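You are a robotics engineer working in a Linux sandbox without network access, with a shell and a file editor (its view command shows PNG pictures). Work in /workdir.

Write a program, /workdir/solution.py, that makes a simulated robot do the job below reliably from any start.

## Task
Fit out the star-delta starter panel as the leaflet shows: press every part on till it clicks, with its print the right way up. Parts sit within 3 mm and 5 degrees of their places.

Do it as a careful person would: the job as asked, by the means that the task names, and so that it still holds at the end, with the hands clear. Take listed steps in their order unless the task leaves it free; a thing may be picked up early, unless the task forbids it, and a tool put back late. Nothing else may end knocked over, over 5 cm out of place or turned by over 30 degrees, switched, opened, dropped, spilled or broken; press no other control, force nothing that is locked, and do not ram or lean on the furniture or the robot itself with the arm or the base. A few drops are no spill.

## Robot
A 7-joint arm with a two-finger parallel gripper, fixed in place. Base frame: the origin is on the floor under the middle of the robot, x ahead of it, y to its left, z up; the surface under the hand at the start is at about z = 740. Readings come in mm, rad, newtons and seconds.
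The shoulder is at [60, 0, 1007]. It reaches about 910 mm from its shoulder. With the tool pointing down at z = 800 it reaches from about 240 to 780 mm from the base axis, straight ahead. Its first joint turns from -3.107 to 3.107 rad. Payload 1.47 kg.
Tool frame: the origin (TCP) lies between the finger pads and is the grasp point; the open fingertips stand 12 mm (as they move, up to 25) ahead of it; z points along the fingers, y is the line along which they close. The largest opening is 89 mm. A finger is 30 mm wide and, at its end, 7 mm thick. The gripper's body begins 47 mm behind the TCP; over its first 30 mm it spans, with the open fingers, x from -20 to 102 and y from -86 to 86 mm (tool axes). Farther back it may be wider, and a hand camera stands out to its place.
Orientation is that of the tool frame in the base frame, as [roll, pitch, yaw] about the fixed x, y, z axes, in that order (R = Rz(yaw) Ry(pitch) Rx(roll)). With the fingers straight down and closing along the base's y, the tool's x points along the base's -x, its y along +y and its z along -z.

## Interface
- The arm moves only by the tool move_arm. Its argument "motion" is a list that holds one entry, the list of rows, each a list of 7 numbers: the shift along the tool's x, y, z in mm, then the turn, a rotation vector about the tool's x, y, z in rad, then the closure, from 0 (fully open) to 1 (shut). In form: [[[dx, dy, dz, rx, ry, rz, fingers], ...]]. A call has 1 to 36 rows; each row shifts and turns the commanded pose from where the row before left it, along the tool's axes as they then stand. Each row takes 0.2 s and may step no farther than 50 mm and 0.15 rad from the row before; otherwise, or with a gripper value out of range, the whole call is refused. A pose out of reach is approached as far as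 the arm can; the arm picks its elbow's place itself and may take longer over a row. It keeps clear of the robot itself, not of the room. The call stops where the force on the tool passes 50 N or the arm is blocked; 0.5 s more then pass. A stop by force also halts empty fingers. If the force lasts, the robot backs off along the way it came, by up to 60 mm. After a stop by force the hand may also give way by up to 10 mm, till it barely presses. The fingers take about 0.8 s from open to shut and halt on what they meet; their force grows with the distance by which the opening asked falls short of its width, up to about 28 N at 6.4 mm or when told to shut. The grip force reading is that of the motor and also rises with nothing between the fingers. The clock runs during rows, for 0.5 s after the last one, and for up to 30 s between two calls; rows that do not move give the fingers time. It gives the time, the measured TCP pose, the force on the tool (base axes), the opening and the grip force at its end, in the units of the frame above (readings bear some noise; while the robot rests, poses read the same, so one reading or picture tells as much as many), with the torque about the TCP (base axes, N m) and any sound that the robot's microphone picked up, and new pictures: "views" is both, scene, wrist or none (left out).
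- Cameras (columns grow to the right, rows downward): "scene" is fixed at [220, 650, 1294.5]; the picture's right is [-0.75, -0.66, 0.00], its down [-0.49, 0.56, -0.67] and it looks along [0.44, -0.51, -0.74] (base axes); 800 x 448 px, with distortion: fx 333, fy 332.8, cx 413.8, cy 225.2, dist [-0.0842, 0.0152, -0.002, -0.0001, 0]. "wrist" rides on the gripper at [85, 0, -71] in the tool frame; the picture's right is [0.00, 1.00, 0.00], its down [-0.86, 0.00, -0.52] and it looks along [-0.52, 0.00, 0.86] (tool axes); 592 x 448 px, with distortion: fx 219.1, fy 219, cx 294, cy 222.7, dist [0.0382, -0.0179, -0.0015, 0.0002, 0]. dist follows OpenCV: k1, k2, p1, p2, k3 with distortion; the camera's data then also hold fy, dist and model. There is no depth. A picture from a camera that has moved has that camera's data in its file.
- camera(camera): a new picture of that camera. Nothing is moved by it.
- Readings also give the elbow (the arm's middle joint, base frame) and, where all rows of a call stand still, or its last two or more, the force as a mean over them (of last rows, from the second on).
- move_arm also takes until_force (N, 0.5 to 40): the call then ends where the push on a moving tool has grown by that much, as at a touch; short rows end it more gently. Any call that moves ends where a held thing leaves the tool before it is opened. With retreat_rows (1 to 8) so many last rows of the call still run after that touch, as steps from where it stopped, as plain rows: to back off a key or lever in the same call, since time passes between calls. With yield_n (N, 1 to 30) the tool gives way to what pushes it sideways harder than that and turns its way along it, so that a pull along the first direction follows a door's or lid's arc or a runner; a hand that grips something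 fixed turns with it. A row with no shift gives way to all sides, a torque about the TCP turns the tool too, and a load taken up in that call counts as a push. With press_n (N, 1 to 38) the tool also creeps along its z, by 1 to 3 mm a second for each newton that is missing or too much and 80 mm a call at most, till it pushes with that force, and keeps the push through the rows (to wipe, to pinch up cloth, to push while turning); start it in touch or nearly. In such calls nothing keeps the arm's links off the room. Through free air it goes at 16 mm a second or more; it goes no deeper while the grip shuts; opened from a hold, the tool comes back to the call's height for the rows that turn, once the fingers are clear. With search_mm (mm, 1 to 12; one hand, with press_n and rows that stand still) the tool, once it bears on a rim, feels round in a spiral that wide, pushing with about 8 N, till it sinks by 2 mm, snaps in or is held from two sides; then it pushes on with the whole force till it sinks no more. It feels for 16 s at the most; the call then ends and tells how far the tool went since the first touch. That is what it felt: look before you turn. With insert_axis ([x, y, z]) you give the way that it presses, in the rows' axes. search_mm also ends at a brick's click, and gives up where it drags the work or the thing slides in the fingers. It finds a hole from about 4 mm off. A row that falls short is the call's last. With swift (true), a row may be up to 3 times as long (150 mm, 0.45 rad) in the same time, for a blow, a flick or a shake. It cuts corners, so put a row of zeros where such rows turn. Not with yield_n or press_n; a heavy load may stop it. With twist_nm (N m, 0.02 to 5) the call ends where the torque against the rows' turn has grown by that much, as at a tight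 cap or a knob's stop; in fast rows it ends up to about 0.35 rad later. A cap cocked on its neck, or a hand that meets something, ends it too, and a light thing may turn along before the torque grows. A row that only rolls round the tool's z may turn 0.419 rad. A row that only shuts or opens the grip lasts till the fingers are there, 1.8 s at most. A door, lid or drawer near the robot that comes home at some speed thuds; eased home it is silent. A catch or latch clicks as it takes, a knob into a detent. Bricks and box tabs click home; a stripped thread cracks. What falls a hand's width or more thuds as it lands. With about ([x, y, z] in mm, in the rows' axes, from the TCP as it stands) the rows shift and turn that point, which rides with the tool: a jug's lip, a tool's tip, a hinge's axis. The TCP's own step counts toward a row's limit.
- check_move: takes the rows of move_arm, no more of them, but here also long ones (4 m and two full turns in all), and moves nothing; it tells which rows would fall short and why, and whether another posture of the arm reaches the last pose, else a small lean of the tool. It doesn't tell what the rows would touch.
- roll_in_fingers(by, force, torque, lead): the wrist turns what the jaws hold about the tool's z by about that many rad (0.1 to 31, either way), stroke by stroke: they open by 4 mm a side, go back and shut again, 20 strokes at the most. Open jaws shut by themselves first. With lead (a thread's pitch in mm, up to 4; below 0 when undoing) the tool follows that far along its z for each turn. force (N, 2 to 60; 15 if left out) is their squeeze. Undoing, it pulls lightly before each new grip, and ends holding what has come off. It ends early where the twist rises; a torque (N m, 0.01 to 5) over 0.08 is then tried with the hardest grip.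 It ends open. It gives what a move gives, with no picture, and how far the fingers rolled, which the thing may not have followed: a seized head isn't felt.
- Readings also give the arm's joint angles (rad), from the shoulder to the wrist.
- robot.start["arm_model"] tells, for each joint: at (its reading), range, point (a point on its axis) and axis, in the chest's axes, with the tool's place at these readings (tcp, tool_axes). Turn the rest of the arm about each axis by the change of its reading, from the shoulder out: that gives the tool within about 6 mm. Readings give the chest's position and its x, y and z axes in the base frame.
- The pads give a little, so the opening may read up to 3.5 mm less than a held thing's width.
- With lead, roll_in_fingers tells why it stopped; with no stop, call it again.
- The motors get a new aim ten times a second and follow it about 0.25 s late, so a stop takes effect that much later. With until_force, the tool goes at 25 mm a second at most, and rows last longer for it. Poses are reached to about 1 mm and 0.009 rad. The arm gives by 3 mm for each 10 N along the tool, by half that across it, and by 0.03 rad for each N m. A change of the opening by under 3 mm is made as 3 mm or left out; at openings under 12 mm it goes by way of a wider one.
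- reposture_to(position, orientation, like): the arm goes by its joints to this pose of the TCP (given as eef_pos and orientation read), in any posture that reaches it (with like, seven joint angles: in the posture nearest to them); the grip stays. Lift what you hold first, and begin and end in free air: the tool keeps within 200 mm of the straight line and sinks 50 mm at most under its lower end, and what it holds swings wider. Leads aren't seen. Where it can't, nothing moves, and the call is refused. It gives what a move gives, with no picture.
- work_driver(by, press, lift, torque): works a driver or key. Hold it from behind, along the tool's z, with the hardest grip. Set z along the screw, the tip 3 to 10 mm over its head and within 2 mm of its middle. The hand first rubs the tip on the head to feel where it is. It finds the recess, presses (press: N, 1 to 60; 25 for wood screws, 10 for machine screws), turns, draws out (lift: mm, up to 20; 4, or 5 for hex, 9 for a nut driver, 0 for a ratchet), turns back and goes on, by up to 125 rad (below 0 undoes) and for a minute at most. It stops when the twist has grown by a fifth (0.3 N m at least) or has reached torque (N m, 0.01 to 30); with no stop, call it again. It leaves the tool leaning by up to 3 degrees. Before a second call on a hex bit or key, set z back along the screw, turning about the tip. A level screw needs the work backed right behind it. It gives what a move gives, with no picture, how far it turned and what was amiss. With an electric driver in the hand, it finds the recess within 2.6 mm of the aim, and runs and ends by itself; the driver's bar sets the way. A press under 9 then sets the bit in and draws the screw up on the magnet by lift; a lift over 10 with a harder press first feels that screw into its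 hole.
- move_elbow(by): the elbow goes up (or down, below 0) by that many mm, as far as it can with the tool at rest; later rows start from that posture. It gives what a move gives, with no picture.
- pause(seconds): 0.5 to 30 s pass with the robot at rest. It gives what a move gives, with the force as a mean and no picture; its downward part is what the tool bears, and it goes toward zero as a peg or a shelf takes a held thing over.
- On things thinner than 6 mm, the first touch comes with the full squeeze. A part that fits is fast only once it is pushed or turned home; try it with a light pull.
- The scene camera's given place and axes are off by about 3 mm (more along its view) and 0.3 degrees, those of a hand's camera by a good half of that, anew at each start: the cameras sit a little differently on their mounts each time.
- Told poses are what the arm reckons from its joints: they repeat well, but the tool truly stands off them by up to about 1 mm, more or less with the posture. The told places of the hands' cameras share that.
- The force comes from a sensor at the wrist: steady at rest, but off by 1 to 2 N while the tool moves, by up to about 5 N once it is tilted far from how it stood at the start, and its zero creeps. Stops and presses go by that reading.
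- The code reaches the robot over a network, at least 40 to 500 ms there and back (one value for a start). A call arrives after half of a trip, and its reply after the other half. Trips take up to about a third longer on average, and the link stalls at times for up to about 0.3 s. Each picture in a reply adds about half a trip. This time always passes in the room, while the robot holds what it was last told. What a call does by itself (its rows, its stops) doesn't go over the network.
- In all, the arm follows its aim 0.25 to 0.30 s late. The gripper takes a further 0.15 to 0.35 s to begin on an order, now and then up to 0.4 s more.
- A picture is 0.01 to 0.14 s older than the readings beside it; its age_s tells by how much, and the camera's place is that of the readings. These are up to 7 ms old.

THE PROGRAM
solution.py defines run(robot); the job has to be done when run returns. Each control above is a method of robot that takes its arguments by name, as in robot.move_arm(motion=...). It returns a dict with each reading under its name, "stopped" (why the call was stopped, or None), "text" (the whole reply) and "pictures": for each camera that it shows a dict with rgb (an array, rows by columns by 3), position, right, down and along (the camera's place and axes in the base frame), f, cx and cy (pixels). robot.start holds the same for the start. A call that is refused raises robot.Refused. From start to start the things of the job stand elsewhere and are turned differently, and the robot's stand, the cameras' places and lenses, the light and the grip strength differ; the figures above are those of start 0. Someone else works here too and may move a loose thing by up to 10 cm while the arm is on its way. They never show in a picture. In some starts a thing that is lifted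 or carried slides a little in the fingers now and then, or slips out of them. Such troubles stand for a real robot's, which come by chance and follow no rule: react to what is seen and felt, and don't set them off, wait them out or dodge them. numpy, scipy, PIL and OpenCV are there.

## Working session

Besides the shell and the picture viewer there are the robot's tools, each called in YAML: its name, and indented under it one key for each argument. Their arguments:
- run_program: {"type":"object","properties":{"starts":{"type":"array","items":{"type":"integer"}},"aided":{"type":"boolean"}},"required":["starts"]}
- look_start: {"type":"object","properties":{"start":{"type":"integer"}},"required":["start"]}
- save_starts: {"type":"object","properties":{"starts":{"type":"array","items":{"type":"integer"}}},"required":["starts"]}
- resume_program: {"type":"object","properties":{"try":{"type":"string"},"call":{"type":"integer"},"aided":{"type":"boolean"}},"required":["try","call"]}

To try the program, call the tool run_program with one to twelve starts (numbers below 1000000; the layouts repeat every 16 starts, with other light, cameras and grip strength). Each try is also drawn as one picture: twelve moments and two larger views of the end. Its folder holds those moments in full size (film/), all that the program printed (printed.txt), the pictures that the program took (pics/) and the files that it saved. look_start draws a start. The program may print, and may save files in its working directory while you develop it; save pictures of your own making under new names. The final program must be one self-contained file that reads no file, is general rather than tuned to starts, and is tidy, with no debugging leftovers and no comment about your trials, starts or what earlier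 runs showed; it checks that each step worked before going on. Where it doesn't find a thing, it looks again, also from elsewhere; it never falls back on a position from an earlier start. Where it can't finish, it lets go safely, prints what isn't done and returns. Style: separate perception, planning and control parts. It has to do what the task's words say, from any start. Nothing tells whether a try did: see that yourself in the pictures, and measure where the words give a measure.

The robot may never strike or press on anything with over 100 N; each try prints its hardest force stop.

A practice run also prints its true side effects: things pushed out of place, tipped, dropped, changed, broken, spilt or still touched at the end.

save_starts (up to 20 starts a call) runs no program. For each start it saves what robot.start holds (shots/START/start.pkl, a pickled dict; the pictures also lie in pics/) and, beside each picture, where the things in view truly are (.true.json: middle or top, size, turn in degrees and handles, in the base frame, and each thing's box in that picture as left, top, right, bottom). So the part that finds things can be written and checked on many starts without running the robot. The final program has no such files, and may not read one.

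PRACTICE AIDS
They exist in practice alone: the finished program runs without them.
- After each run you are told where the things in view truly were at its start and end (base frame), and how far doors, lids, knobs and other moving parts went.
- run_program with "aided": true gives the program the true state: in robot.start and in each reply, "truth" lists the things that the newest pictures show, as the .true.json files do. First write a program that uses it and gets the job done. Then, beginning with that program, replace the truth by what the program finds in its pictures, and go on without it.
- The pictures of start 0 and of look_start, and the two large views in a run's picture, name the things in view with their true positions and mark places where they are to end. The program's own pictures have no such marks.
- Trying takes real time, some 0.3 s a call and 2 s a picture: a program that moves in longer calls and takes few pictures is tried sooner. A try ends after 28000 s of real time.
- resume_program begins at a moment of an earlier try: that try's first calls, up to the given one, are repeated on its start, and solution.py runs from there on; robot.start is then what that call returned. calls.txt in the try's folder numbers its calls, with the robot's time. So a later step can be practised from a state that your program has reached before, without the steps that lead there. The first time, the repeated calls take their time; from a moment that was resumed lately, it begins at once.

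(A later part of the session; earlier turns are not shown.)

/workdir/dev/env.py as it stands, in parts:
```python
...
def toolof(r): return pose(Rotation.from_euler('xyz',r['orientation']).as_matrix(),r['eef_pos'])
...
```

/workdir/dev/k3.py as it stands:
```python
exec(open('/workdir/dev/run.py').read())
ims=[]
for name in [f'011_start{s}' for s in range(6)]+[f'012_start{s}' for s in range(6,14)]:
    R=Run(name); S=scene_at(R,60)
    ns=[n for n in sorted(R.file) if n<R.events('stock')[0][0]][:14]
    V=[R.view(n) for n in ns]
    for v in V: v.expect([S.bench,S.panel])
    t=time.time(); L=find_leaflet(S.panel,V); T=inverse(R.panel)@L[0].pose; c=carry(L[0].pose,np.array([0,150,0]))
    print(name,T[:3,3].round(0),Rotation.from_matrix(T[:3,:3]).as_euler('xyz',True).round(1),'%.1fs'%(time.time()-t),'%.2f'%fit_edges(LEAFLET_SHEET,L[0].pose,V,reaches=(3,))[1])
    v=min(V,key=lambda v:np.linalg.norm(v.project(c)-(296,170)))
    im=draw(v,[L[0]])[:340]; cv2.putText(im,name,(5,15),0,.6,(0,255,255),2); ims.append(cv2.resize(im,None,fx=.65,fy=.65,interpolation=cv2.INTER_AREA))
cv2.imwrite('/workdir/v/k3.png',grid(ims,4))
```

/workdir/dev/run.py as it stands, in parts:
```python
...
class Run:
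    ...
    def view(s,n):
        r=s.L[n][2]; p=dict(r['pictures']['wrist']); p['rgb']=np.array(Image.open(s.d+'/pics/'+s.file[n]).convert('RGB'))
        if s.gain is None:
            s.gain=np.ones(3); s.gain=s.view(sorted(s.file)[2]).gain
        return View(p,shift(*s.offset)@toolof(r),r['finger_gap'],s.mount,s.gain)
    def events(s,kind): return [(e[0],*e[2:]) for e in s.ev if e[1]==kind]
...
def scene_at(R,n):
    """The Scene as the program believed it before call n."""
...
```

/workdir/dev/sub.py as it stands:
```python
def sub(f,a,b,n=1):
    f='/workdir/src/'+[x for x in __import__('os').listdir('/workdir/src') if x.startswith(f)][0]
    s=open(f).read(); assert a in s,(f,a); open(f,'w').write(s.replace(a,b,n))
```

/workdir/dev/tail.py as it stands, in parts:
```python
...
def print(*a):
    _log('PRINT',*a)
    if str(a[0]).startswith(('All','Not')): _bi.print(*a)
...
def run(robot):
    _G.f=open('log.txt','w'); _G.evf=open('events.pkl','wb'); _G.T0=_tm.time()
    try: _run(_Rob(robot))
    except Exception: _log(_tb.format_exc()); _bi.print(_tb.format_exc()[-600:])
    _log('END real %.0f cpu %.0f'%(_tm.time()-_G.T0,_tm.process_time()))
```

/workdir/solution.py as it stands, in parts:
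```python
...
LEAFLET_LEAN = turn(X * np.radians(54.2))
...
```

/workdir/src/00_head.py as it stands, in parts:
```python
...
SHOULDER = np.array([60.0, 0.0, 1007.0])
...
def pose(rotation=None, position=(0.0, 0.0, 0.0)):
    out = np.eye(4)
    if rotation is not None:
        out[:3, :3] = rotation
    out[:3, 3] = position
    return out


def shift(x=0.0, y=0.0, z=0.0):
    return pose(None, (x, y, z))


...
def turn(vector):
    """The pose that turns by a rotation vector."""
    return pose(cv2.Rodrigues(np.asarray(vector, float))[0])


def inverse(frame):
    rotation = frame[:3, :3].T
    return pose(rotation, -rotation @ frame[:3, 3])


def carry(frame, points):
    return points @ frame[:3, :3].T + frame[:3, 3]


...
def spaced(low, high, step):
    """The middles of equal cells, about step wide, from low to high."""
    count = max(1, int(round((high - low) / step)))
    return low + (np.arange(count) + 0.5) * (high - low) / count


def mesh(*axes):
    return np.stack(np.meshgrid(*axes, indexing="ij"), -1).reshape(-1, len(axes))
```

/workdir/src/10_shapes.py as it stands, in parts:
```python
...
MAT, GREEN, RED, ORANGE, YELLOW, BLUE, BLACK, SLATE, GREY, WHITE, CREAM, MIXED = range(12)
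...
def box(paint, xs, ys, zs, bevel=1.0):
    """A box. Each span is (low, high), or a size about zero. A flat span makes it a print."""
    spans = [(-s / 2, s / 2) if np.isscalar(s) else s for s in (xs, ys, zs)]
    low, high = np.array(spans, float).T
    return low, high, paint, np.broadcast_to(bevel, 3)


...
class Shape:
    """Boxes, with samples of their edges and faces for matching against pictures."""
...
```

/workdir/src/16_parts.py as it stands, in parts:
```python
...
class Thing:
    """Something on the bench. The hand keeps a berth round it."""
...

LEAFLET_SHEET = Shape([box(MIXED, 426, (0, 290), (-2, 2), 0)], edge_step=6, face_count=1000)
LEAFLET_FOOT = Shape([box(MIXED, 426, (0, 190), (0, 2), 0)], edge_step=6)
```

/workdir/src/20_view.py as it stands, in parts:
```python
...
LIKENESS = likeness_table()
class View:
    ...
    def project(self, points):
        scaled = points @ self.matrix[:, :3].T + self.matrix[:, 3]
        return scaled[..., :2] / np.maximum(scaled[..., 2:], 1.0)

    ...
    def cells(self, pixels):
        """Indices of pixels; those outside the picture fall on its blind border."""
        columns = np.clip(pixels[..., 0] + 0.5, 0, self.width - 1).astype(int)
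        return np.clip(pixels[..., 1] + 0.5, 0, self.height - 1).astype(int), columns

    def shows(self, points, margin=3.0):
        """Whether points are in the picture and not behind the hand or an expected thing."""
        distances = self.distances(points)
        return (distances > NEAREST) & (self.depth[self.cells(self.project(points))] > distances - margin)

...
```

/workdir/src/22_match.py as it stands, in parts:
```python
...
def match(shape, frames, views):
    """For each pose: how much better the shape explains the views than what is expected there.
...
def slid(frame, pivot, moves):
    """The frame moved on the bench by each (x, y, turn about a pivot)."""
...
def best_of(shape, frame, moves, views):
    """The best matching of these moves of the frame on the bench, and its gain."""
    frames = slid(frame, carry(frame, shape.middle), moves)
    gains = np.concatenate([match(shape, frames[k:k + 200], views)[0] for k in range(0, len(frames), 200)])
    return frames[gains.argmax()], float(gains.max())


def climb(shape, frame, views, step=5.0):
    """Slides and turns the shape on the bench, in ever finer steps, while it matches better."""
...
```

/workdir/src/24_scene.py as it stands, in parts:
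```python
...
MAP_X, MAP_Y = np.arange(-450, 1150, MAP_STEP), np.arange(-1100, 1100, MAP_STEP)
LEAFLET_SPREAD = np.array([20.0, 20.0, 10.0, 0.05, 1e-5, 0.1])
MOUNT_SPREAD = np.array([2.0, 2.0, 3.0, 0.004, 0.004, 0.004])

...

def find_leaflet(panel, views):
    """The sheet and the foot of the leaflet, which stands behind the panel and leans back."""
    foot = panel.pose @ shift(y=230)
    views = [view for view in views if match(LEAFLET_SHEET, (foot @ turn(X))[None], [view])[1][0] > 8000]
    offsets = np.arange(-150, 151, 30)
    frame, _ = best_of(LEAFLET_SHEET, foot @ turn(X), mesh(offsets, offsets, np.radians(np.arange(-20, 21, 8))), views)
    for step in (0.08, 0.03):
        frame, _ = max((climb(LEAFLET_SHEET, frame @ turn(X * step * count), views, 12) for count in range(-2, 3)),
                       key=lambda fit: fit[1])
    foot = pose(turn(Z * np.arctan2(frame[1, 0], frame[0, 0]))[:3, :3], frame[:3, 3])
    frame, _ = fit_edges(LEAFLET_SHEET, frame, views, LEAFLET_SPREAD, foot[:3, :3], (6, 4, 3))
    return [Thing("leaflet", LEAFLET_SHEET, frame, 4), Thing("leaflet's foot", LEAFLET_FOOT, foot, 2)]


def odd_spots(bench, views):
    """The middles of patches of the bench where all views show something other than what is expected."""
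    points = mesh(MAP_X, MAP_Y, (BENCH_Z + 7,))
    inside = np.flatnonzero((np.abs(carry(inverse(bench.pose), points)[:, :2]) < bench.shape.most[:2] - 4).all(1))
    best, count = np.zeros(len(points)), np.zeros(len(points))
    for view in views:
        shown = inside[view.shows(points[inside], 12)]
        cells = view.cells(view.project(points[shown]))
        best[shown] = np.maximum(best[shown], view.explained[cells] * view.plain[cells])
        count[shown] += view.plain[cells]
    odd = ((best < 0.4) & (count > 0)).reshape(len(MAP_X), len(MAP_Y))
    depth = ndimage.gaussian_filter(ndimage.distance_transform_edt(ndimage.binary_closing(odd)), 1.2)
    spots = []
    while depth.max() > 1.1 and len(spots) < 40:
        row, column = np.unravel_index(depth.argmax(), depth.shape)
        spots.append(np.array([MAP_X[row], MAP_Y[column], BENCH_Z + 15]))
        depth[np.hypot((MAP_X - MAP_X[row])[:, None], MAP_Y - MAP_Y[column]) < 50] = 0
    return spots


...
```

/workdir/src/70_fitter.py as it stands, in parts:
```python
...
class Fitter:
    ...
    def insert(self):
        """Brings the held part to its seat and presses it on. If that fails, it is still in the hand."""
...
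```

View /workdir/v/k3.png

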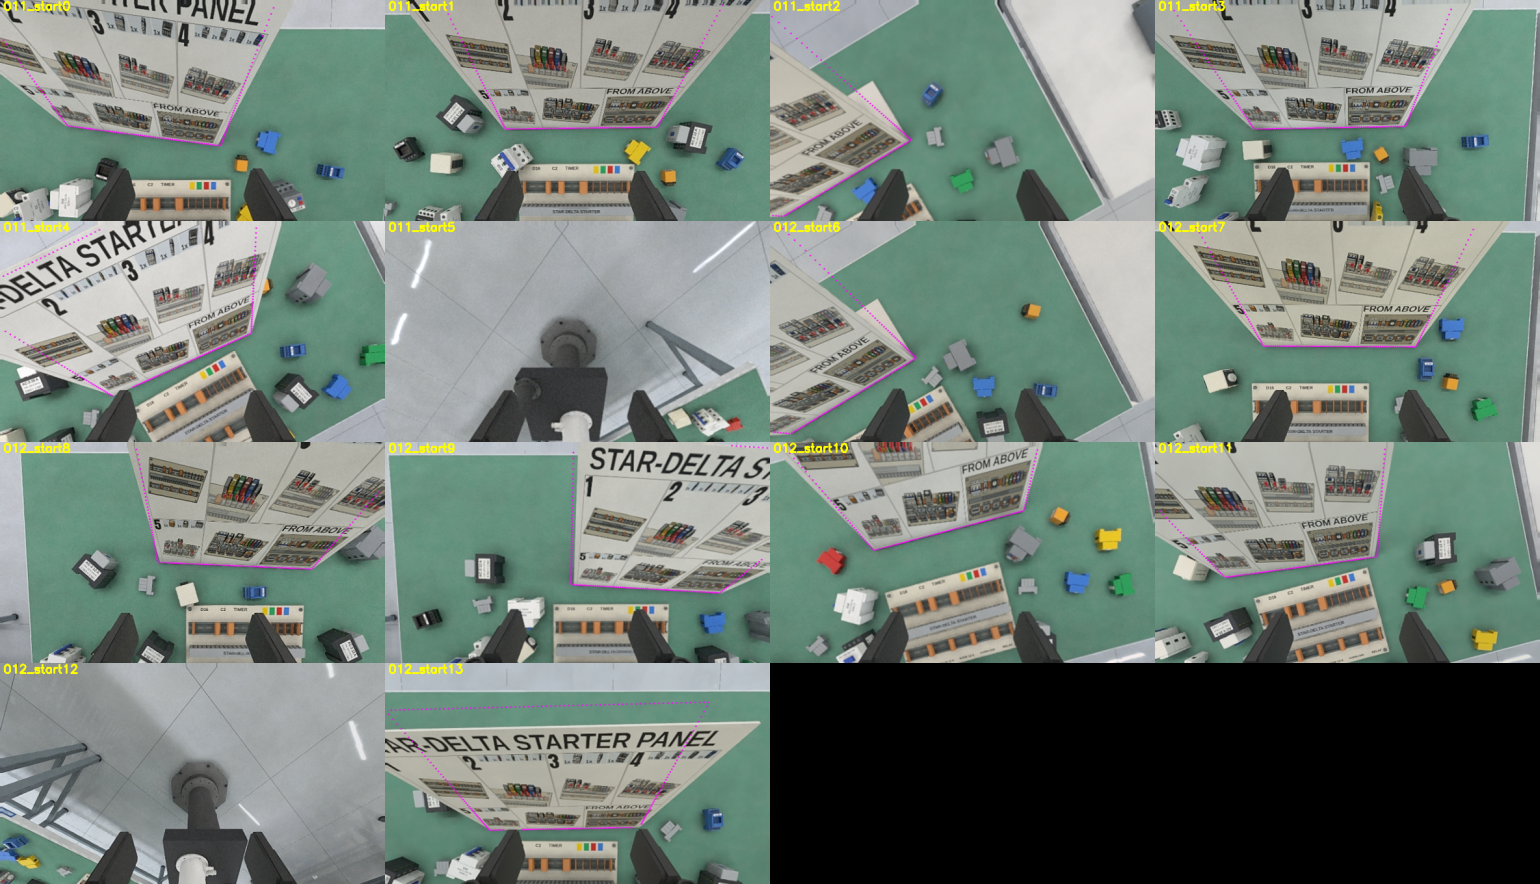

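```bash
cd /workdir && cat > dev/k4.py <<'EOF'
exec(open('/workdir/dev/run.py').read())
from scipy.optimize import minimize
def border(w,h,d):
    xs=spaced(-w/2,w/2,1)[::1]; t=np.linspace(.03,.97,30)
    return np.concatenate([np.c_[(t-.5)*w,0*t-d,0*t],np.c_[(t-.5)*w,0*t+h+d,0*t],np.c_[0*t-w/2-d,t*h,0*t],np.c_[0*t+w/2+d,t*h,0*t]])
for name in [f'011_start{s}' for s in range(6)]+[f'012_start{s}' for s in range(6,14)]:
    R=Run(name); S=scene_at(R,60); foot=S.leaflet[1].pose
    ns=[n for n in sorted(R.file) if n<R.events('stock')[0][0]]
    V=[R.view(n) for n in ns]; M=[cv2.GaussianBlur(LIKENESS[MAT,0][v.codes],(0,0),1.5) for v in V]
    def f(p,d):
        T=foot@shift(p[0],p[1])@turn(Z*p[2]/300)@turn(X*(1+p[3]/300)); s=0
        I,O=carry(T,border(426+p[4],290+p[5],-d)),carry(T,border(426+p[4],290+p[5],d))
        for v,m in zip(V,M):
            ok=v.shows(I)&v.shows(O)
            g=lambda P:cv2.remap(m,*np.float32(v.project(P)).T[:,None],cv2.INTER_LINEAR)[0]
            s+=((g(O)-g(I))*ok).sum()
        return -s
    best=None
    for l in (0,20,40,60):
        p=np.array([0,0,0,l,0,0.])
        for d in (16,8,3): r=minimize(f,p,args=(d,),method='Nelder-Mead',options=dict(initial_simplex=p+np.r_[np.zeros((1,6)),np.eye(6)*d],xatol=.3,fatol=.2)); p=r.x
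        if best is None or r.fun<best.fun: best=r
    p=best.x; print(name,p[:3].round(),'lean %.1f w %.0f h %.0f'%(np.degrees(1+p[3]/300),426+p[4],290+p[5]),round(best.fun),flush=True)
EOF
timeout 550 python dev/k4.py
```

```text
011_start0 [-4. -2.  1.] lean 38.3 w 428 h 12 -852
011_start1 [-11. -10.  -2.] lean 51.4 w 430 h 26 -414
011_start2 [ 3. -3. -1.] lean 47.2 w 430 h 13 -587
011_start3 [ 2. -3.  0.] lean 51.6 w 429 h 25 -356
011_start4 [ 4. -2. -1.] lean 60.1 w 425 h 304 -387
011_start5 [ 6. -3.  0.] lean 45.5 w 429 h 16 -343
012_start6 [-10.  -1.   1.] lean 63.1 w 429 h 12 -584
012_start7 [-1. -3.  0.] lean 49.3 w 430 h 25 -423
012_start8 [-4. -3. -1.] lean 42.9 w 428 h 15 -422
012_start9 [  7. -12.  21.] lean 60.5 w 424 h 250 -403
012_start10 [ 0. -3. -0.] lean 58.5 w 428 h 60 -324
012_start11 [-5. -3. -0.] lean 59.7 w 428 h 14 -362
012_start12 [-1. -4. -1.] lean 44.0 w 426 h 12 -334
012_start13 [  5. -22.  -2.] lean 48.3 w 431 h 18 -610
```

```bash
cd /workdir && sed -i 's/290+p\[5\]/290+25*np.tanh(p[5]\/25)/g; s/for l in (0,20,40,60)/for l in (10,40)/' dev/k4.py && timeout 550 python dev/k4.py
```

```text
011_start0 [-4. -3.  1.] lean 60.2 w 425 h 270 -559
011_start1 [-10. -10.  -2.] lean 60.2 w 425 h 286 -338
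011_start2 [ 2. -3. -1.] lean 60.2 w 426 h 270 -410
011_start3 [ 1. -3. -1.] lean 60.1 w 425 h 267 -273
011_start4 [ 4. -2. -1.] lean 59.3 w 427 h 302 -382
011_start5 [ 5. -3. -0.] lean 60.3 w 425 h 270 -263
012_start6 [-9. -2.  1.] lean 60.3 w 426 h 278 -404
012_start7 [-1. -3.  0.] lean 60.1 w 425 h 265 -357
012_start8 [-3. -4. -0.] lean 60.6 w 422 h 269 -288
012_start9 [  8. -12.  22.] lean 60.3 w 425 h 279 -391
012_start10 [ 0. -3.  0.] lean 60.1 w 426 h 266 -232
012_start11 [-5. -4. -1.] lean 60.6 w 423 h 268 -276
012_start12 [-1. -4. -1.] lean 59.3 w 427 h 273 -204
012_start13 [  6. -22.  -2.] lean 60.3 w 425 h 307 -405
```

```bash
cd /workdir && cat > /tmp/e2.py <<'EOF'
import sys; sys.path.insert(0,'/workdir/dev')
from sub import sub
s=open('/workdir/src/24_scene.py').read()
a=s.index('def find_leaflet'); b=s.index('def odd_spots')
s=s[:a]+'''def find_leaflet(panel, views):
    """The sheet and the foot of the leaflet behind the panel: where the mat shows outside its border, not inside."""
    shape, frame = LEAFLET_SHEET, panel.pose @ shift(y=210) @ LEAFLET_LEAN
    front = np.flatnonzero(shape.edge_second[:, 2] > 0)[::3]
    for step, count in ((20, 7), (8, 3), (3, 3), (1.5, 2)):
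        steps = step * np.arange(-count, count + 1)
        frames = slid(frame, frame[:3, 3], mesh(steps, steps, steps / 400))
        contrast = np.zeros(len(frames))
        for view in views:
            inside, outside = ((shape.edge_point[front] + side * step * shape.edge_first[front])
                               @ frames[:, :3, :3].transpose(0, 2, 1) + frames[:, None, :3, 3] for side in (-1, 1))
            mats = [LIKENESS[MAT, 0][view.codes[view.cells(view.project(points))]] for points in (inside, outside)]
            contrast += ((mats[1] - mats[0]) * view.shows(inside) * view.shows(outside)).sum(1)
        frame = frames[contrast.argmax()]
    return [Thing("leaflet", shape, frame, 4), Thing("leaflet's foot", LEAFLET_FOOT, frame @ inverse(LEAFLET_LEAN), 2)]


'''+s[b:]
s=s.replace("LEAFLET_SPREAD = np.array([20.0, 20.0, 10.0, 0.05, 1e-5, 0.1])\n","")
open('/workdir/src/24_scene.py','w').write(s)
sub('16','LEAFLET_SHEET = Shape([box(MIXED, 426, (0, 290), (-2, 2), 0)], edge_step=6, face_count=1000)','LEAFLET_LEAN = turn(X * np.radians(60))\nLEAFLET_SHEET = Shape([box(MIXED, 426, (0, 304), (-3, 0), 0)], edge_step=6)')
EOF
python /tmp/e2.py; python dev/k3.py
```

```text
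011_start0 [119.  50.   0.] [60. -0. -1.] 1.1s 0.18
011_start1 [  9. 226.   0.] [60.  -0.   0.6] 1.0s 0.62
011_start2 [-65.  63.  -0.] [60.  -0.   4.1] 1.0s 0.20
011_start3 [ 12. 101.  -0.] [ 60.    0.  -16.8] 1.0s 0.20
011_start4 [ 19. 164.  -0.] [60.   0.  -5.7] 0.9s 0.48
011_start5 [-105.  104.   -0.] [60.  -0.  16.9] 0.9s 0.15
012_start6 [-46.  47.   0.] [ 60.   -0.  -12.9] 0.9s 0.21
012_start7 [ 80. 229.  -0.] [60.  -0.  -0.1] 1.0s 0.73
012_start8 [56. 61. -0.] [60.  -0.   9.4] 1.0s 0.17
012_start9 [104. 168.  -0.] [60.  -0.  -3.7] 0.8s 0.51
012_start10 [-34.  54.  -0.] [ 60.    0.  -20.1] 1.0s 0.19
012_start11 [-46.  35.  -0.] [60.  -0.   4.5] 0.9s 0.25
012_start12 [-18.  54.  -0.] [ 60.    0.  -25.2] 0.9s 0.17
012_start13 [ 17. 161.   0.] [60.  -0.   1.3] 0.9s 0.57
```

View /workdir/v/k3.png

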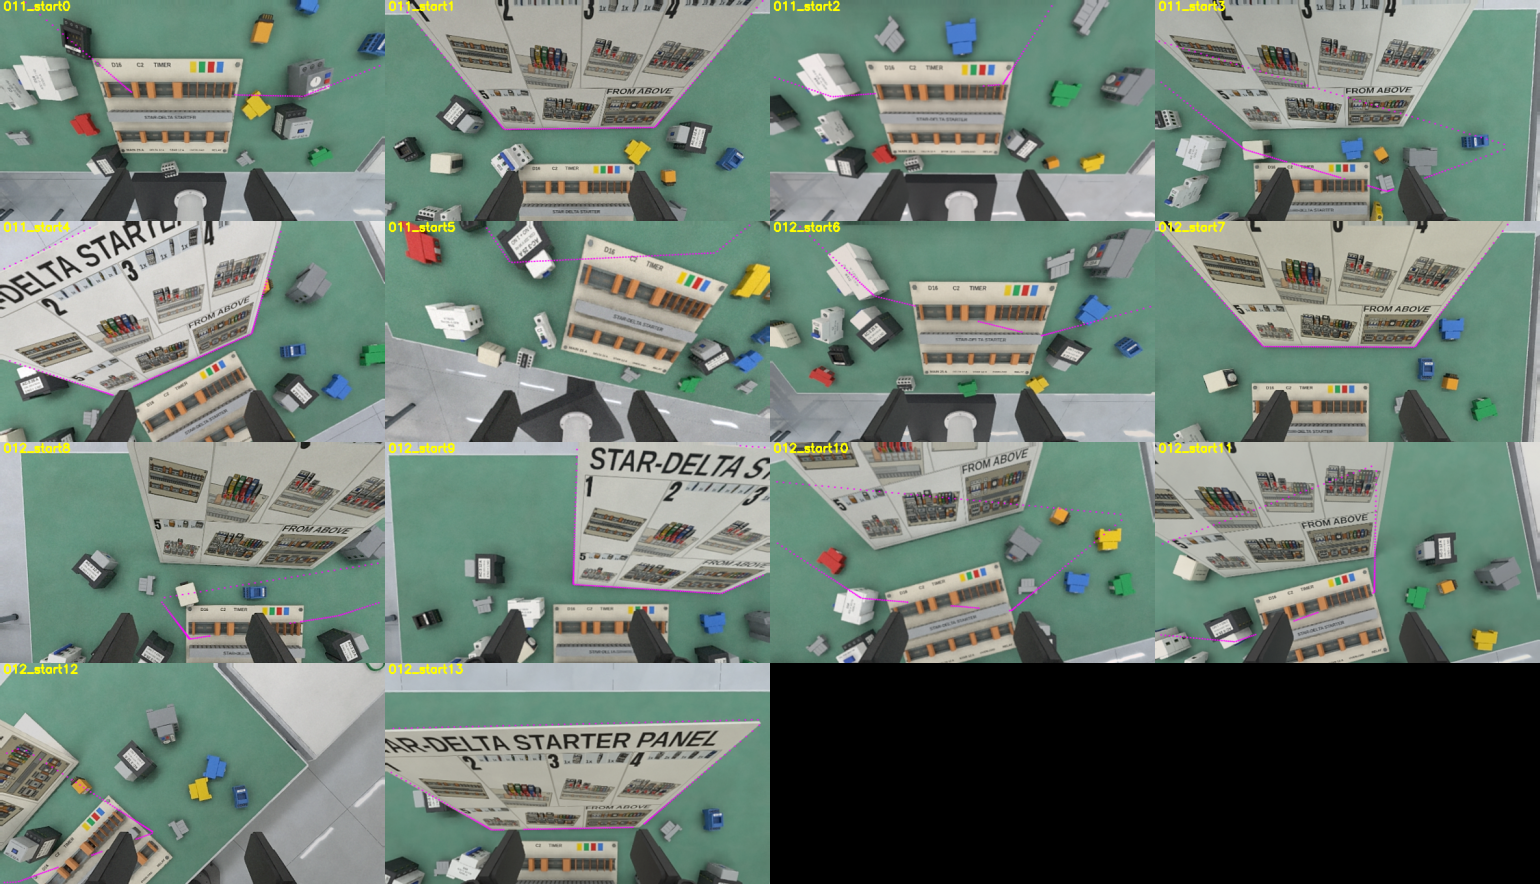

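```bash
cd /workdir && cat > /tmp/e2.py <<'EOF'
import sys; sys.path.insert(0,'/workdir/dev')
from sub import sub
sub('24','''    """The sheet and the foot of the leaflet behind the panel: where the mat shows outside its border, not inside."""
    shape, frame = LEAFLET_SHEET, panel.pose @ shift(y=210) @ LEAFLET_LEAN
    front = np.flatnonzero(shape.edge_second[:, 2] > 0)[::3]
    for step, count in ((20, 7), (8, 3), (3, 3), (1.5, 2)):
        steps = step * np.arange(-count, count + 1)
        frames = slid(frame, frame[:3, 3], mesh(steps, steps, steps / 400))
''','''    """The sheet and the foot of the leaflet behind the panel. The mat shows outside the sheet's border, not inside."""
    shape, frame = LEAFLET_SHEET, panel.pose @ shift(y=240) @ LEAFLET_LEAN
    views = [view for view in views if match(shape, frame[None], [view])[1][0] > 8000]
    offsets = np.arange(-150, 151, 30)
    frame, _ = best_of(shape, frame, mesh(offsets, offsets, np.radians(np.arange(-20, 21, 8))), views)
    frame, _ = climb(shape, frame, views, 12)
    front = np.flatnonzero(shape.edge_second[:, 2] > 0)[::3]
    for step in (8, 3, 1.5):
        frames = slid(frame, frame[:3, 3], step * mesh(*[np.arange(-4, 5)] * 3) / (1, 1, 300))
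''')
sub('16','(-3, 0), 0)], edge_step=6)','(-3, 0), 0)], edge_step=6, face_count=1000)')
EOF
python /tmp/e2.py; python dev/k3.py
cat > dev/k5.py <<'EOF'
exec(open('/workdir/dev/run.py').read())
import re
for name in [f'011_start{s}' for s in (0,1,3,4,5)]+[f'012_start{s}' for s in range(6,14)]:
    R=Run(name); S=scene_at(R,60); B=inverse(S.bench.pose); half=S.bench.shape.most[:2]; out=[]; P=inverse(R.panel)
    for n in sorted(R.L)[1:]:
        k,a,r=R.L[n]; q=R.L.get(n-1)
        if k=='move_arm' and q and q[2]['grasp_force']>10 and a['motion'][0][-1][6]>.99:
            T=toolof(q[2])
            for row in a['motion'][0]:
                T=T@pose(turn(row[3:6])[:3,:3],row[:3]); out.append((n,(half-np.abs(carry(B,T[:3,3])[:2])).min(),T[2,3]-740,(np.abs(carry(P,T[:3,3])[:2])<(175,135)).all()))
    o=np.array(out); print(name,len(o),'edge<0 %d <40 %d <80 %d'%tuple((o[:,1]<d).sum() for d in (0,40,80)),'min %.0f at #%d'%(o[:,1].min(),o[o[:,1].argmin(),0]),'z>200: %d max %.0f'%((o[:,2]>200).sum(),o[:,2].max()),'over panel&z>90: %d'%((o[:,3]>0)&(o[:,2]>90)).sum())
EOF
python dev/k5.py
```

```text
011_start0 [-82. 249.  -0.] [60.  -0.  -7.3] 0.3s 0.49
011_start1 [  9. 225.  -0.] [60.  -0.   0.5] 0.3s 0.55
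011_start2 [ 18. 228.  -0.] [60.  -0.   0.9] 0.5s 0.29
011_start3 [ 45. 222.  -0.] [60.  -0.   0.5] 0.3s 0.60
011_start4 [ 16. 163.  -0.] [60.   0.  -5.8] 0.2s 0.38
011_start5 [ -8. 251.   0.] [60.   0.  -4.6] 0.1s 0.40
012_start6 [-76. 223.  -0.] [60.   0.   1.1] 0.5s 0.49
012_start7 [ 81. 228.  -0.] [60. -0. -0.] 0.3s 0.64
012_start8 [-26. 236.   0.] [60.   0.  -2.3] 0.3s 0.72
012_start9 [105. 168.  -0.] [60.  -0.  -3.4] 0.2s 0.39
012_start10 [ 55. 242.  -0.] [60.   0.  -0.4] 0.2s 0.27
012_start11 [-18. 176.  -0.] [60.   0.  -7.1] 0.2s 0.61
012_start12 [-37. 237.   0.] [60.  -0.   4.2] 0.1s 0.35
012_start13 [ 16. 160.  -0.] [60.  -0.   1.6] 0.4s 0.55
011_start0 2320 edge<0 0 <40 9 <80 128 min 17 at #557 z>200: 67 max 290 over panel&z>90: 485
011_start1 2861 edge<0 0 <40 24 <80 235 min 18 at #263 z>200: 129 max 278 over panel&z>90: 586
011_start3 2769 edge<0 0 <40 27 <80 200 min 7 at #54 z>200: 53 max 237 over panel&z>90: 557
011_start4 2472 edge<0 0 <40 14 <80 213 min 9 at #233 z>200: 97 max 270 over panel&z>90: 485
011_start5 2465 edge<0 8 <40 33 <80 214 min -21 at #79 z>200: 70 max 240 over panel&z>90: 492
012_start6 2770 edge<0 0 <40 6 <80 227 min 30 at #38 z>200: 156 max 251 over panel&z>90: 565
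012_start7 3177 edge<0 7 <40 25 <80 658 min -2 at #215 z>200: 107 max 265 over panel&z>90: 658
012_start8 2396 edge<0 6 <40 23 <80 167 min -7 at #126 z>200: 86 max 225 over panel&z>90: 507
012_start9 2492 edge<0 9 <40 34 <80 114 min -23 at #241 z>200: 52 max 228 over panel&z>90: 501
012_start10 2509 edge<0 0 <40 9 <80 89 min 33 at #611 z>200: 95 max 292 over panel&z>90: 494
012_start11 2468 edge<0 0 <40 21 <80 74 min 22 at #515 z>200: 90 max 274 over panel&z>90: 595
012_start12 1961 edge<0 0 <40 6 <80 65 min 23 at #64 z>200: 59 max 340 over panel&z>90: 473
012_start13 3227 edge<0 0 <40 16 <80 37 min 8 at #143 z>200: 106 max 222 over panel&z>90: 1103
```

```bash
cd /workdir && python - <<'EOF'
import sys; sys.path.insert(0,'/workdir/dev')
from sub import sub
sub('24','''    views = [view for view in views if match(shape, frame[None], [view])[1][0] > 8000]
''','''    near = [view for view in views if match(shape, frame[None], [view])[1][0] > 8000]
''')
sub('24','''np.radians(np.arange(-20, 21, 8))), views)
    frame, _ = climb(shape, frame, views, 12)
''','''np.radians(np.arange(-20, 21, 8))), near)
    frame, _ = climb(shape, frame, near, 12)
''')
sub('24','for step in (8, 3, 1.5):','for step in (10, 4, 1.5):')
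EOF
python dev/k3.py | cut -c1-50 | tr '\n' '|'; cat > dev/k6.py <<'EOF'
exec(open('/workdir/dev/run.py').read())
im=np.full((900,1400,3),255,np.uint8)
for k,name in enumerate(['011_start5','012_start9','012_start8','012_start7']):
    R=Run(name); S=scene_at(R,60); B=inverse(S.bench.pose); half=S.bench.shape.most[:2]
    px=lambda p:(int(350+700*(k%2)-p[1]*.5),int(420+450*(k//2)-p[0]*.5))
    for th in (S.bench,S.panel): cv2.polylines(im,[np.array([px(carry(th.pose,th.shape.most*np.array([a,b,0]))) for a,b in((1,1),(1,-1),(-1,-1),(-1,1))])],True,(0,150,0))
    cv2.circle(im,px(SHOULDER),30,(0,0,0)); cv2.putText(im,name,px((0,600)),0,.6,0)
    for n in sorted(R.L)[1:]:
        kk,a,r=R.L[n]; q=R.L.get(n-1)
        if kk=='move_arm' and q and q[2]['grasp_force']>10 and a['motion'][0][-1][6]>.99:
            T=toolof(q[2])
            for row in a['motion'][0]:
                U=T@pose(turn(row[3:6])[:3,:3],row[:3]); e=(half-np.abs(carry(B,U[:3,3])[:2])).min(); cv2.line(im,px(T[:3,3]),px(U[:3,3]),(0,0,255) if e<50 else (200,100,0)); T=U
cv2.imwrite('/workdir/v/k6.png',im)
EOF
python dev/k6.py
```

```text
011_start0 [-81. 250.  -0.] [60.  -0.  -7.5] 0.5s |011_start1 [ 11. 226.  -0.] [60. -0.  1.] 0.4s 0.6|011_start2 [ 18. 228.  -0.] [60.  -0.   0.9] 0.7s |011_start3 [ 47. 222.  -0.] [60.  -0.   0.8] 0.6s |011_start4 [ 18. 165.  -0.] [60.   0.  -5.2] 0.5s |011_start5 [ 18. 248.  -0.] [60.   0.  -8.7] 0.4s |012_start6 [-74. 222.  -0.] [60.   0.   4.4] 0.6s |012_start7 [ 80. 228.  -0.] [60.  -0.  -0.3] 0.5s |012_start8 [-24. 234.   0.] [60.  0. -2.] 0.5s 0.5|012_start9 [105. 169.  -0.] [60.  -0.  -3.6] 0.4s |012_start10 [ 53. 243.  -0.] [60.   0.  -0.7] 0.4s|012_start11 [-18. 176.  -0.] [60.  0. -7.] 0.4s 0.|012_start12 [-34. 235.   0.] [60.  -0.   5.3] 0.4s|012_start13 [ 15.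 161.  -0.] [60.  -0.   1.4] 0.5s|
```

View /workdir/v/k6.png

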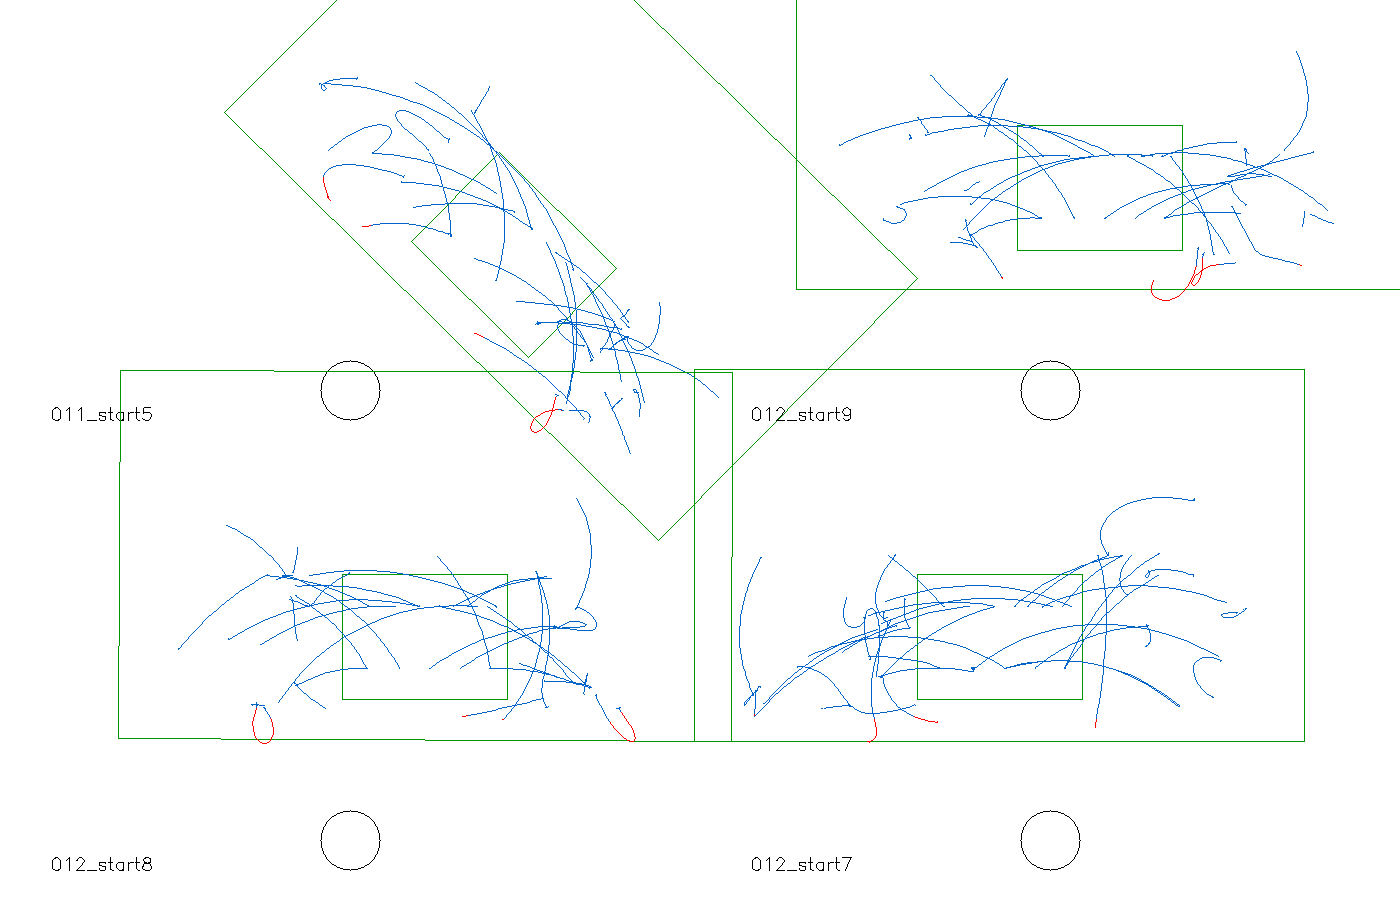

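```bash
cd /workdir && python - <<'EOF'
import sys; sys.path.insert(0,'/workdir/dev')
from sub import sub
sub('24','front = np.flatnonzero(shape.edge_second[:, 2] > 0)[::3]','front = np.flatnonzero((shape.edge_second[:, 2] > 0) & (shape.edge_point[:, 1] < 200))[::2]')
EOF
python dev/k3.py | cut -c5-47 | tr '\n' '|'; cat src/40_chain.py
```

```text
start0 [-82. 250.  -0.] [60.  -0.  -7.4] 0.|start1 [ 11. 226.  -0.] [60.  -0.   0.8] 0.|start2 [ 13. 228.  -0.] [60.  -0.   0.6] 0.|start3 [ 47. 222.  -0.] [60.  -0.   0.8] 0.|start4 [ 18. 164.  -0.] [60.   0.  -5.5] 0.|start5 [ 17. 247.  -0.] [60.   0.  -8.3] 0.|start6 [-60. 222.  -0.] [60.   0.   4.4] 0.|start7 [ 81. 228.  -0.] [60.  -0.  -0.2] 0.|start8 [-26. 234.   0.] [60.   0.  -2.2] 0.|start9 [104. 170.  -0.] [60.  -0.  -3.2] 0.|start10 [ 53. 243.  -0.] [60.   0.  -0.5] 0|start11 [-18. 176.  -0.] [60.  0. -7.] 0.4s|start12 [-36. 236.   0.] [60.  -0.   3.4] 0|start13 [ 15. 160.  -0.] [60.  -0.   1.3] 0|

# ======================================================================
# Planning: the arm's kinematics
# ======================================================================

class Chain:
    """The arm's joints. Everything works on stacks of postures."""

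    LIMIT_MARGIN = 0.1

    def __init__(self, start):
        model = start["arm_model"]
        chest = pose(np.array(start["chest axes"], float).T, start["chest position"])
        self.zero = np.array(model["at"], float)
        self.low, self.high = np.array(model["range"], float).T
        self.points = carry(chest, np.array(model["point"], float))
        self.axes = unit(np.array(model["axis"], float) @ chest[:3, :3].T)
        tool_axes = Rotation.from_matrix(np.array(model["tool_axes"], float).T).as_matrix()
        self.tool = chest @ pose(tool_axes, model["tcp"])
        self.screws = np.zeros((7, 4, 4))
        for screw, axis, point in zip(self.screws, self.axes, self.points):
            screw[:3, :3] = np.cross(np.eye(3), axis)
            screw[:3, 3] = np.cross(point, axis)
        self.squares = self.screws @ self.screws

    def place(self, joints):
        """Tool poses, and the joints' points and axes."""
        angles = (joints - self.zero)[..., None, None]
        links = np.eye(4) + np.sin(angles) * self.screws + (1 - np.cos(angles)) * self.squares
        for index in range(1, 7):
            links[:, index] = links[:, index - 1] @ links[:, index]
        turns = links[..., :3, :3]
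        points = (turns @ self.points[..., None])[..., 0] + links[..., :3, 3]
        return links[:, 6] @ self.tool, points, (turns @ self.axes[..., None])[..., 0]

    def solve(self, goals, joints, rounds):
        """The postures that the least joint motion leads to, and whether they meet the goals."""
        for index in range(rounds + 1):
            tools, points, axes = self.place(joints)
            twist = goals[:, :3, :3] @ tools[:, :3, :3].transpose(0, 2, 1)
            error = np.hstack([(goals - tools)[:, :3, 3] / 300, Rotation.from_matrix(twist).as_rotvec()])
            met = np.abs(error).max(1) < 1.5e-3
            if met.all() or index == rounds:
                return joints, met
            slopes = np.concatenate([np.cross(axes, tools[:, None, :3, 3] - points) / 300, axes], 2)
            normal = slopes.transpose(0, 2, 1) @ slopes + 1e-3 * np.eye(6)
            change = (slopes @ np.linalg.solve(normal, error[..., None]))[..., 0]
            change *= np.minimum(1, 0.4 / (np.abs(change).max(1, keepdims=True) + 1e-9))
            joints = np.clip(joints + change, self.low + self.LIMIT_MARGIN, self.high - self.LIMIT_MARGIN)

    def plain_postures(self, goals):
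        """Postures with the elbow up, and whether they meet the goals."""
        bearing = bearing_of(goals[:, :3, 3] - 200 * goals[:, :3, 2])
        seeds = np.tile([0, 0.3, 0, 1.6, 0, 1.2, 0.0], (len(goals), 1))
        seeds[:, 0] = bearing
        seeds[:, 6] = np.clip(wrapped(bearing - np.arctan2(-goals[:, 0, 1], goals[:, 1, 1]) - np.pi), -2.9, 2.9)
        return self.solve(goals, seeds, 30)
```

View /workdir/v/k3.png

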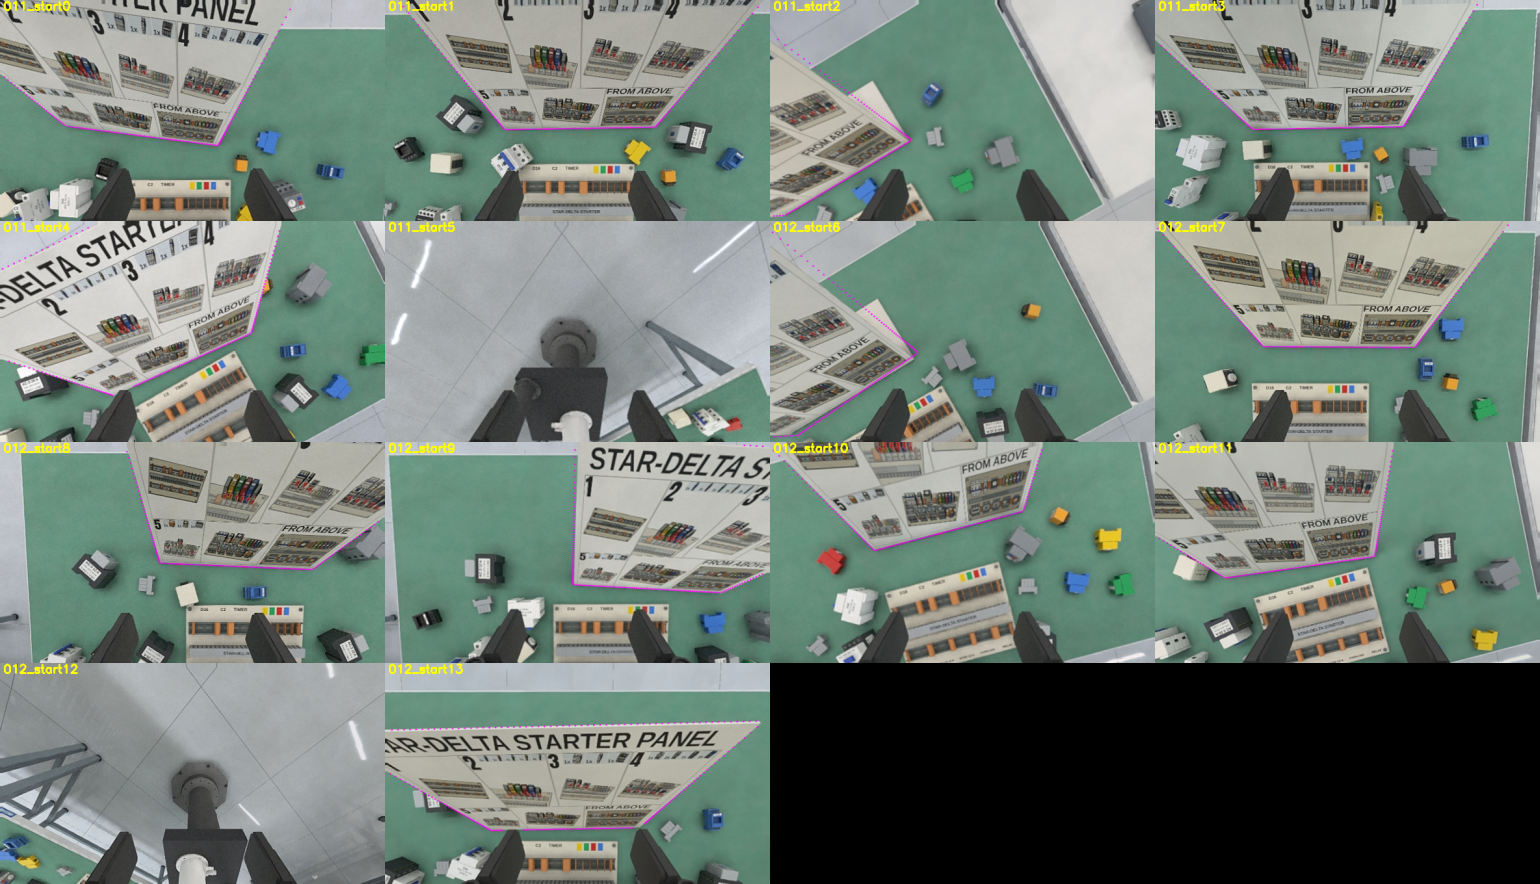

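```bash
cd /workdir && sed -i 's/for step in (10, 4, 1.5):/for step in (10, 10, 4, 4, 1.5):/' src/24_scene.py && python dev/k3.py | cut -c5-47 | tr '\n' '|'; grep -n "" dev/pl1.py | head -40
```

```text
start0 [-82. 250.  -0.] [60.  -0.  -7.4] 0.|start1 [ 11. 226.  -0.] [60.  -0.   0.8] 0.|start2 [ 13. 228.  -0.] [60.  -0.   0.6] 0.|start3 [ 47. 222.  -0.] [60.  -0.   0.8] 0.|start4 [ 18. 164.  -0.] [60.   0.  -5.5] 0.|start5 [ 17. 247.  -0.] [60.   0.  -8.3] 0.|start6 [-89. 157.  -0.] [60.   0.  21.3] 0.|start7 [ 81. 228.  -0.] [60.  -0.  -0.2] 0.|start8 [-26. 234.   0.] [60.   0.  -2.2] 0.|start9 [104. 170.  -0.] [60.  -0.  -3.2] 0.|start10 [ 53. 243.  -0.] [60.   0.  -0.5] 0|start11 [-18. 176.  -0.] [60.  0. -7.] 0.7s|start12 [-36. 236.   0.] [60.  -0.   3.4] 0|start13 [ 15. 160.  -0.] [60.  -0.   1.3] 0|1:exec(open('/workdir/dev/env.py').read())
2:R=pickle.load(open('/workdir/dev/fix.pkl','rb'))
3:ab=['Y','G','R','B','eL','eR','D16','C2','tb','main','dl','st','ovl','rb','rel','tim','aux']
4:class Sc:
5:    loose=property(lambda s:[p for p in s.parts if not p.mounted])
6:    def obstacles(s,without=None): return [s.panel,*s.leaflet,*[p for p in s.parts if p.pose is not None and p is not without]]
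7:def load(s):
8:    bs,bp,pp,m,lp=R[s]; lf,P=pickle.load(open(f'/workdir/dev/parts{s}.pkl','rb')); sc=Sc(); sc.panel=Thing('p',panel_shape(),pp,1.0); sc.parts=list_parts(sc.panel)
9:    sc.bench=Thing('b',Shape([box(MAT,*bs[:2],(-30,0))],edge_step=200),bp); sc.leaflet=[Thing('l',LEAFLET_SHEET,lf,4),Thing('f',LEAFLET_FOOT,lf@inverse(LEAFLET_LEAN),2)]
10:    for p,T in zip(sc.parts,P): p.pose=T
11:    if P[-1] is None: sc.parts[-1].pose=shift(231,66,740)@turn(Z*.5)
12:    return sc
13:tilt=lambda T:int(round(np.degrees(np.arccos(-T[2,2]))))
14:if __name__=='__main__':
15:  st,_=survey(0); ch=Chain(st)
16:  for s in [int(a) for a in sys.argv[1:]] or range(16):
17:    sc=load(s); pl=Planner(ch,sc); q=np.array(st['joint angles']); out=[]; t0=time.time(); rows=0; n=0
18:    def go(T,boxes,room):
19:        global q,rows
20:        r=pl.route(q,T,boxes,room)
21:        if r is None: out.append('NOROUTE'); q=ch.plain_postures(T[None])[0][0]
22:        else: q=r[1]; rows+=len(r[0])
23:    def do(h,m):
24:        global n
25:        p=h.part; go(raised(p.pose@h.frame,HOVER),hand_boxes(h.opening),pl.room()); n+=1
26:        T=p.place if m else pl.put(h)[1]
27:        if not m: out[-1]+=f"[{ab[sc.parts.index(p)]+' ' if h.keep_off is not None else ''}{'xyz'[np.abs(h.frame[:3,1]).argmax()]}{'' if h.square else '~'}{h.width:.0f} {tilt(p.pose@h.frame)}>{tilt(T@h.frame)}]"
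28:        go(raised(T@h.frame,HOVER),h.boxes,pl.room(p)); p.pose=T
29:    out.append('')
30:    for p in sc.parts:
31:        if pl.would_be_cut_off(p):
32:            h=pl.hold_to_move(p,p.middle)
33:            if h is None: out.append('EARLYFAIL '+p.name)
34:            else: do(h,False)
35:    for a,p in zip(ab,sc.parts):
36:        out.append(a+':')
37:        for k in range(5):
38:            h=pl.next_hold(p)
39:            if h is None: out.append('FAIL'); break
40:            m=h.part is p and h.for_mounting and h.keep_off is None and np.isfinite(pl.strain((p.pose@h.frame)[None],pl.room(p))[0]); do(h,m)
```

```bash
cd /workdir && python - <<'EOF'
import sys; sys.path.insert(0,'/workdir/dev')
from sub import sub
sub('24','''            mats = [LIKENESS[MAT, 0][view.codes[view.cells(view.project(points))]] for points in (inside, outside)]
            contrast += ((mats[1] - mats[0]) * view.shows(inside) * view.shows(outside)).sum(1)
''','''            within, beyond = (np.float32(view.explained[view.cells(view.project(each))]) for each in (inside, outside))
            contrast += ((beyond - within) * view.shows(inside) * view.shows(outside)).sum(1)
''')
sub('24','''"""The sheet and the foot of the leaflet behind the panel. The mat shows outside the sheet's border, not inside."""''','''"""The sheet and the foot of the leaflet behind the panel. What is expected shows up to the sheet's border."""''')
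sub('24','(10, 10, 4, 4, 1.5)','(10, 4, 4, 1.5)')
EOF
python dev/k3.py | cut -c5-47 | tr '\n' '|'
```

```text
start0 [-82. 250.  -0.] [60.  -0.  -7.4] 0.|start1 [ 11. 226.  -0.] [60.  -0.   0.8] 0.|start2 [ 13. 228.  -0.] [60.  -0.   0.6] 0.|start3 [ 47. 222.  -0.] [60.  -0.   0.8] 0.|start4 [ 18. 164.  -0.] [60.   0.  -5.5] 0.|start5 [ 17. 247.  -0.] [60.   0.  -8.3] 0.|start6 [-72. 223.  -0.] [60.   0.   1.4] 0.|start7 [ 81. 228.  -0.] [60.  -0.  -0.2] 0.|start8 [-26. 234.   0.] [60.   0.  -2.2] 0.|start9 [104. 170.  -0.] [60.  -0.  -3.2] 0.|start10 [ 53. 243.  -0.] [60.   0.  -0.5] 0|start11 [-18. 176.  -0.] [60.  0. -7.] 0.5s|start12 [-36. 236.   0.] [60.  -0.   3.4] 0|start13 [ 15. 160.  -0.] [60.  -0.   1.3] 0|
```

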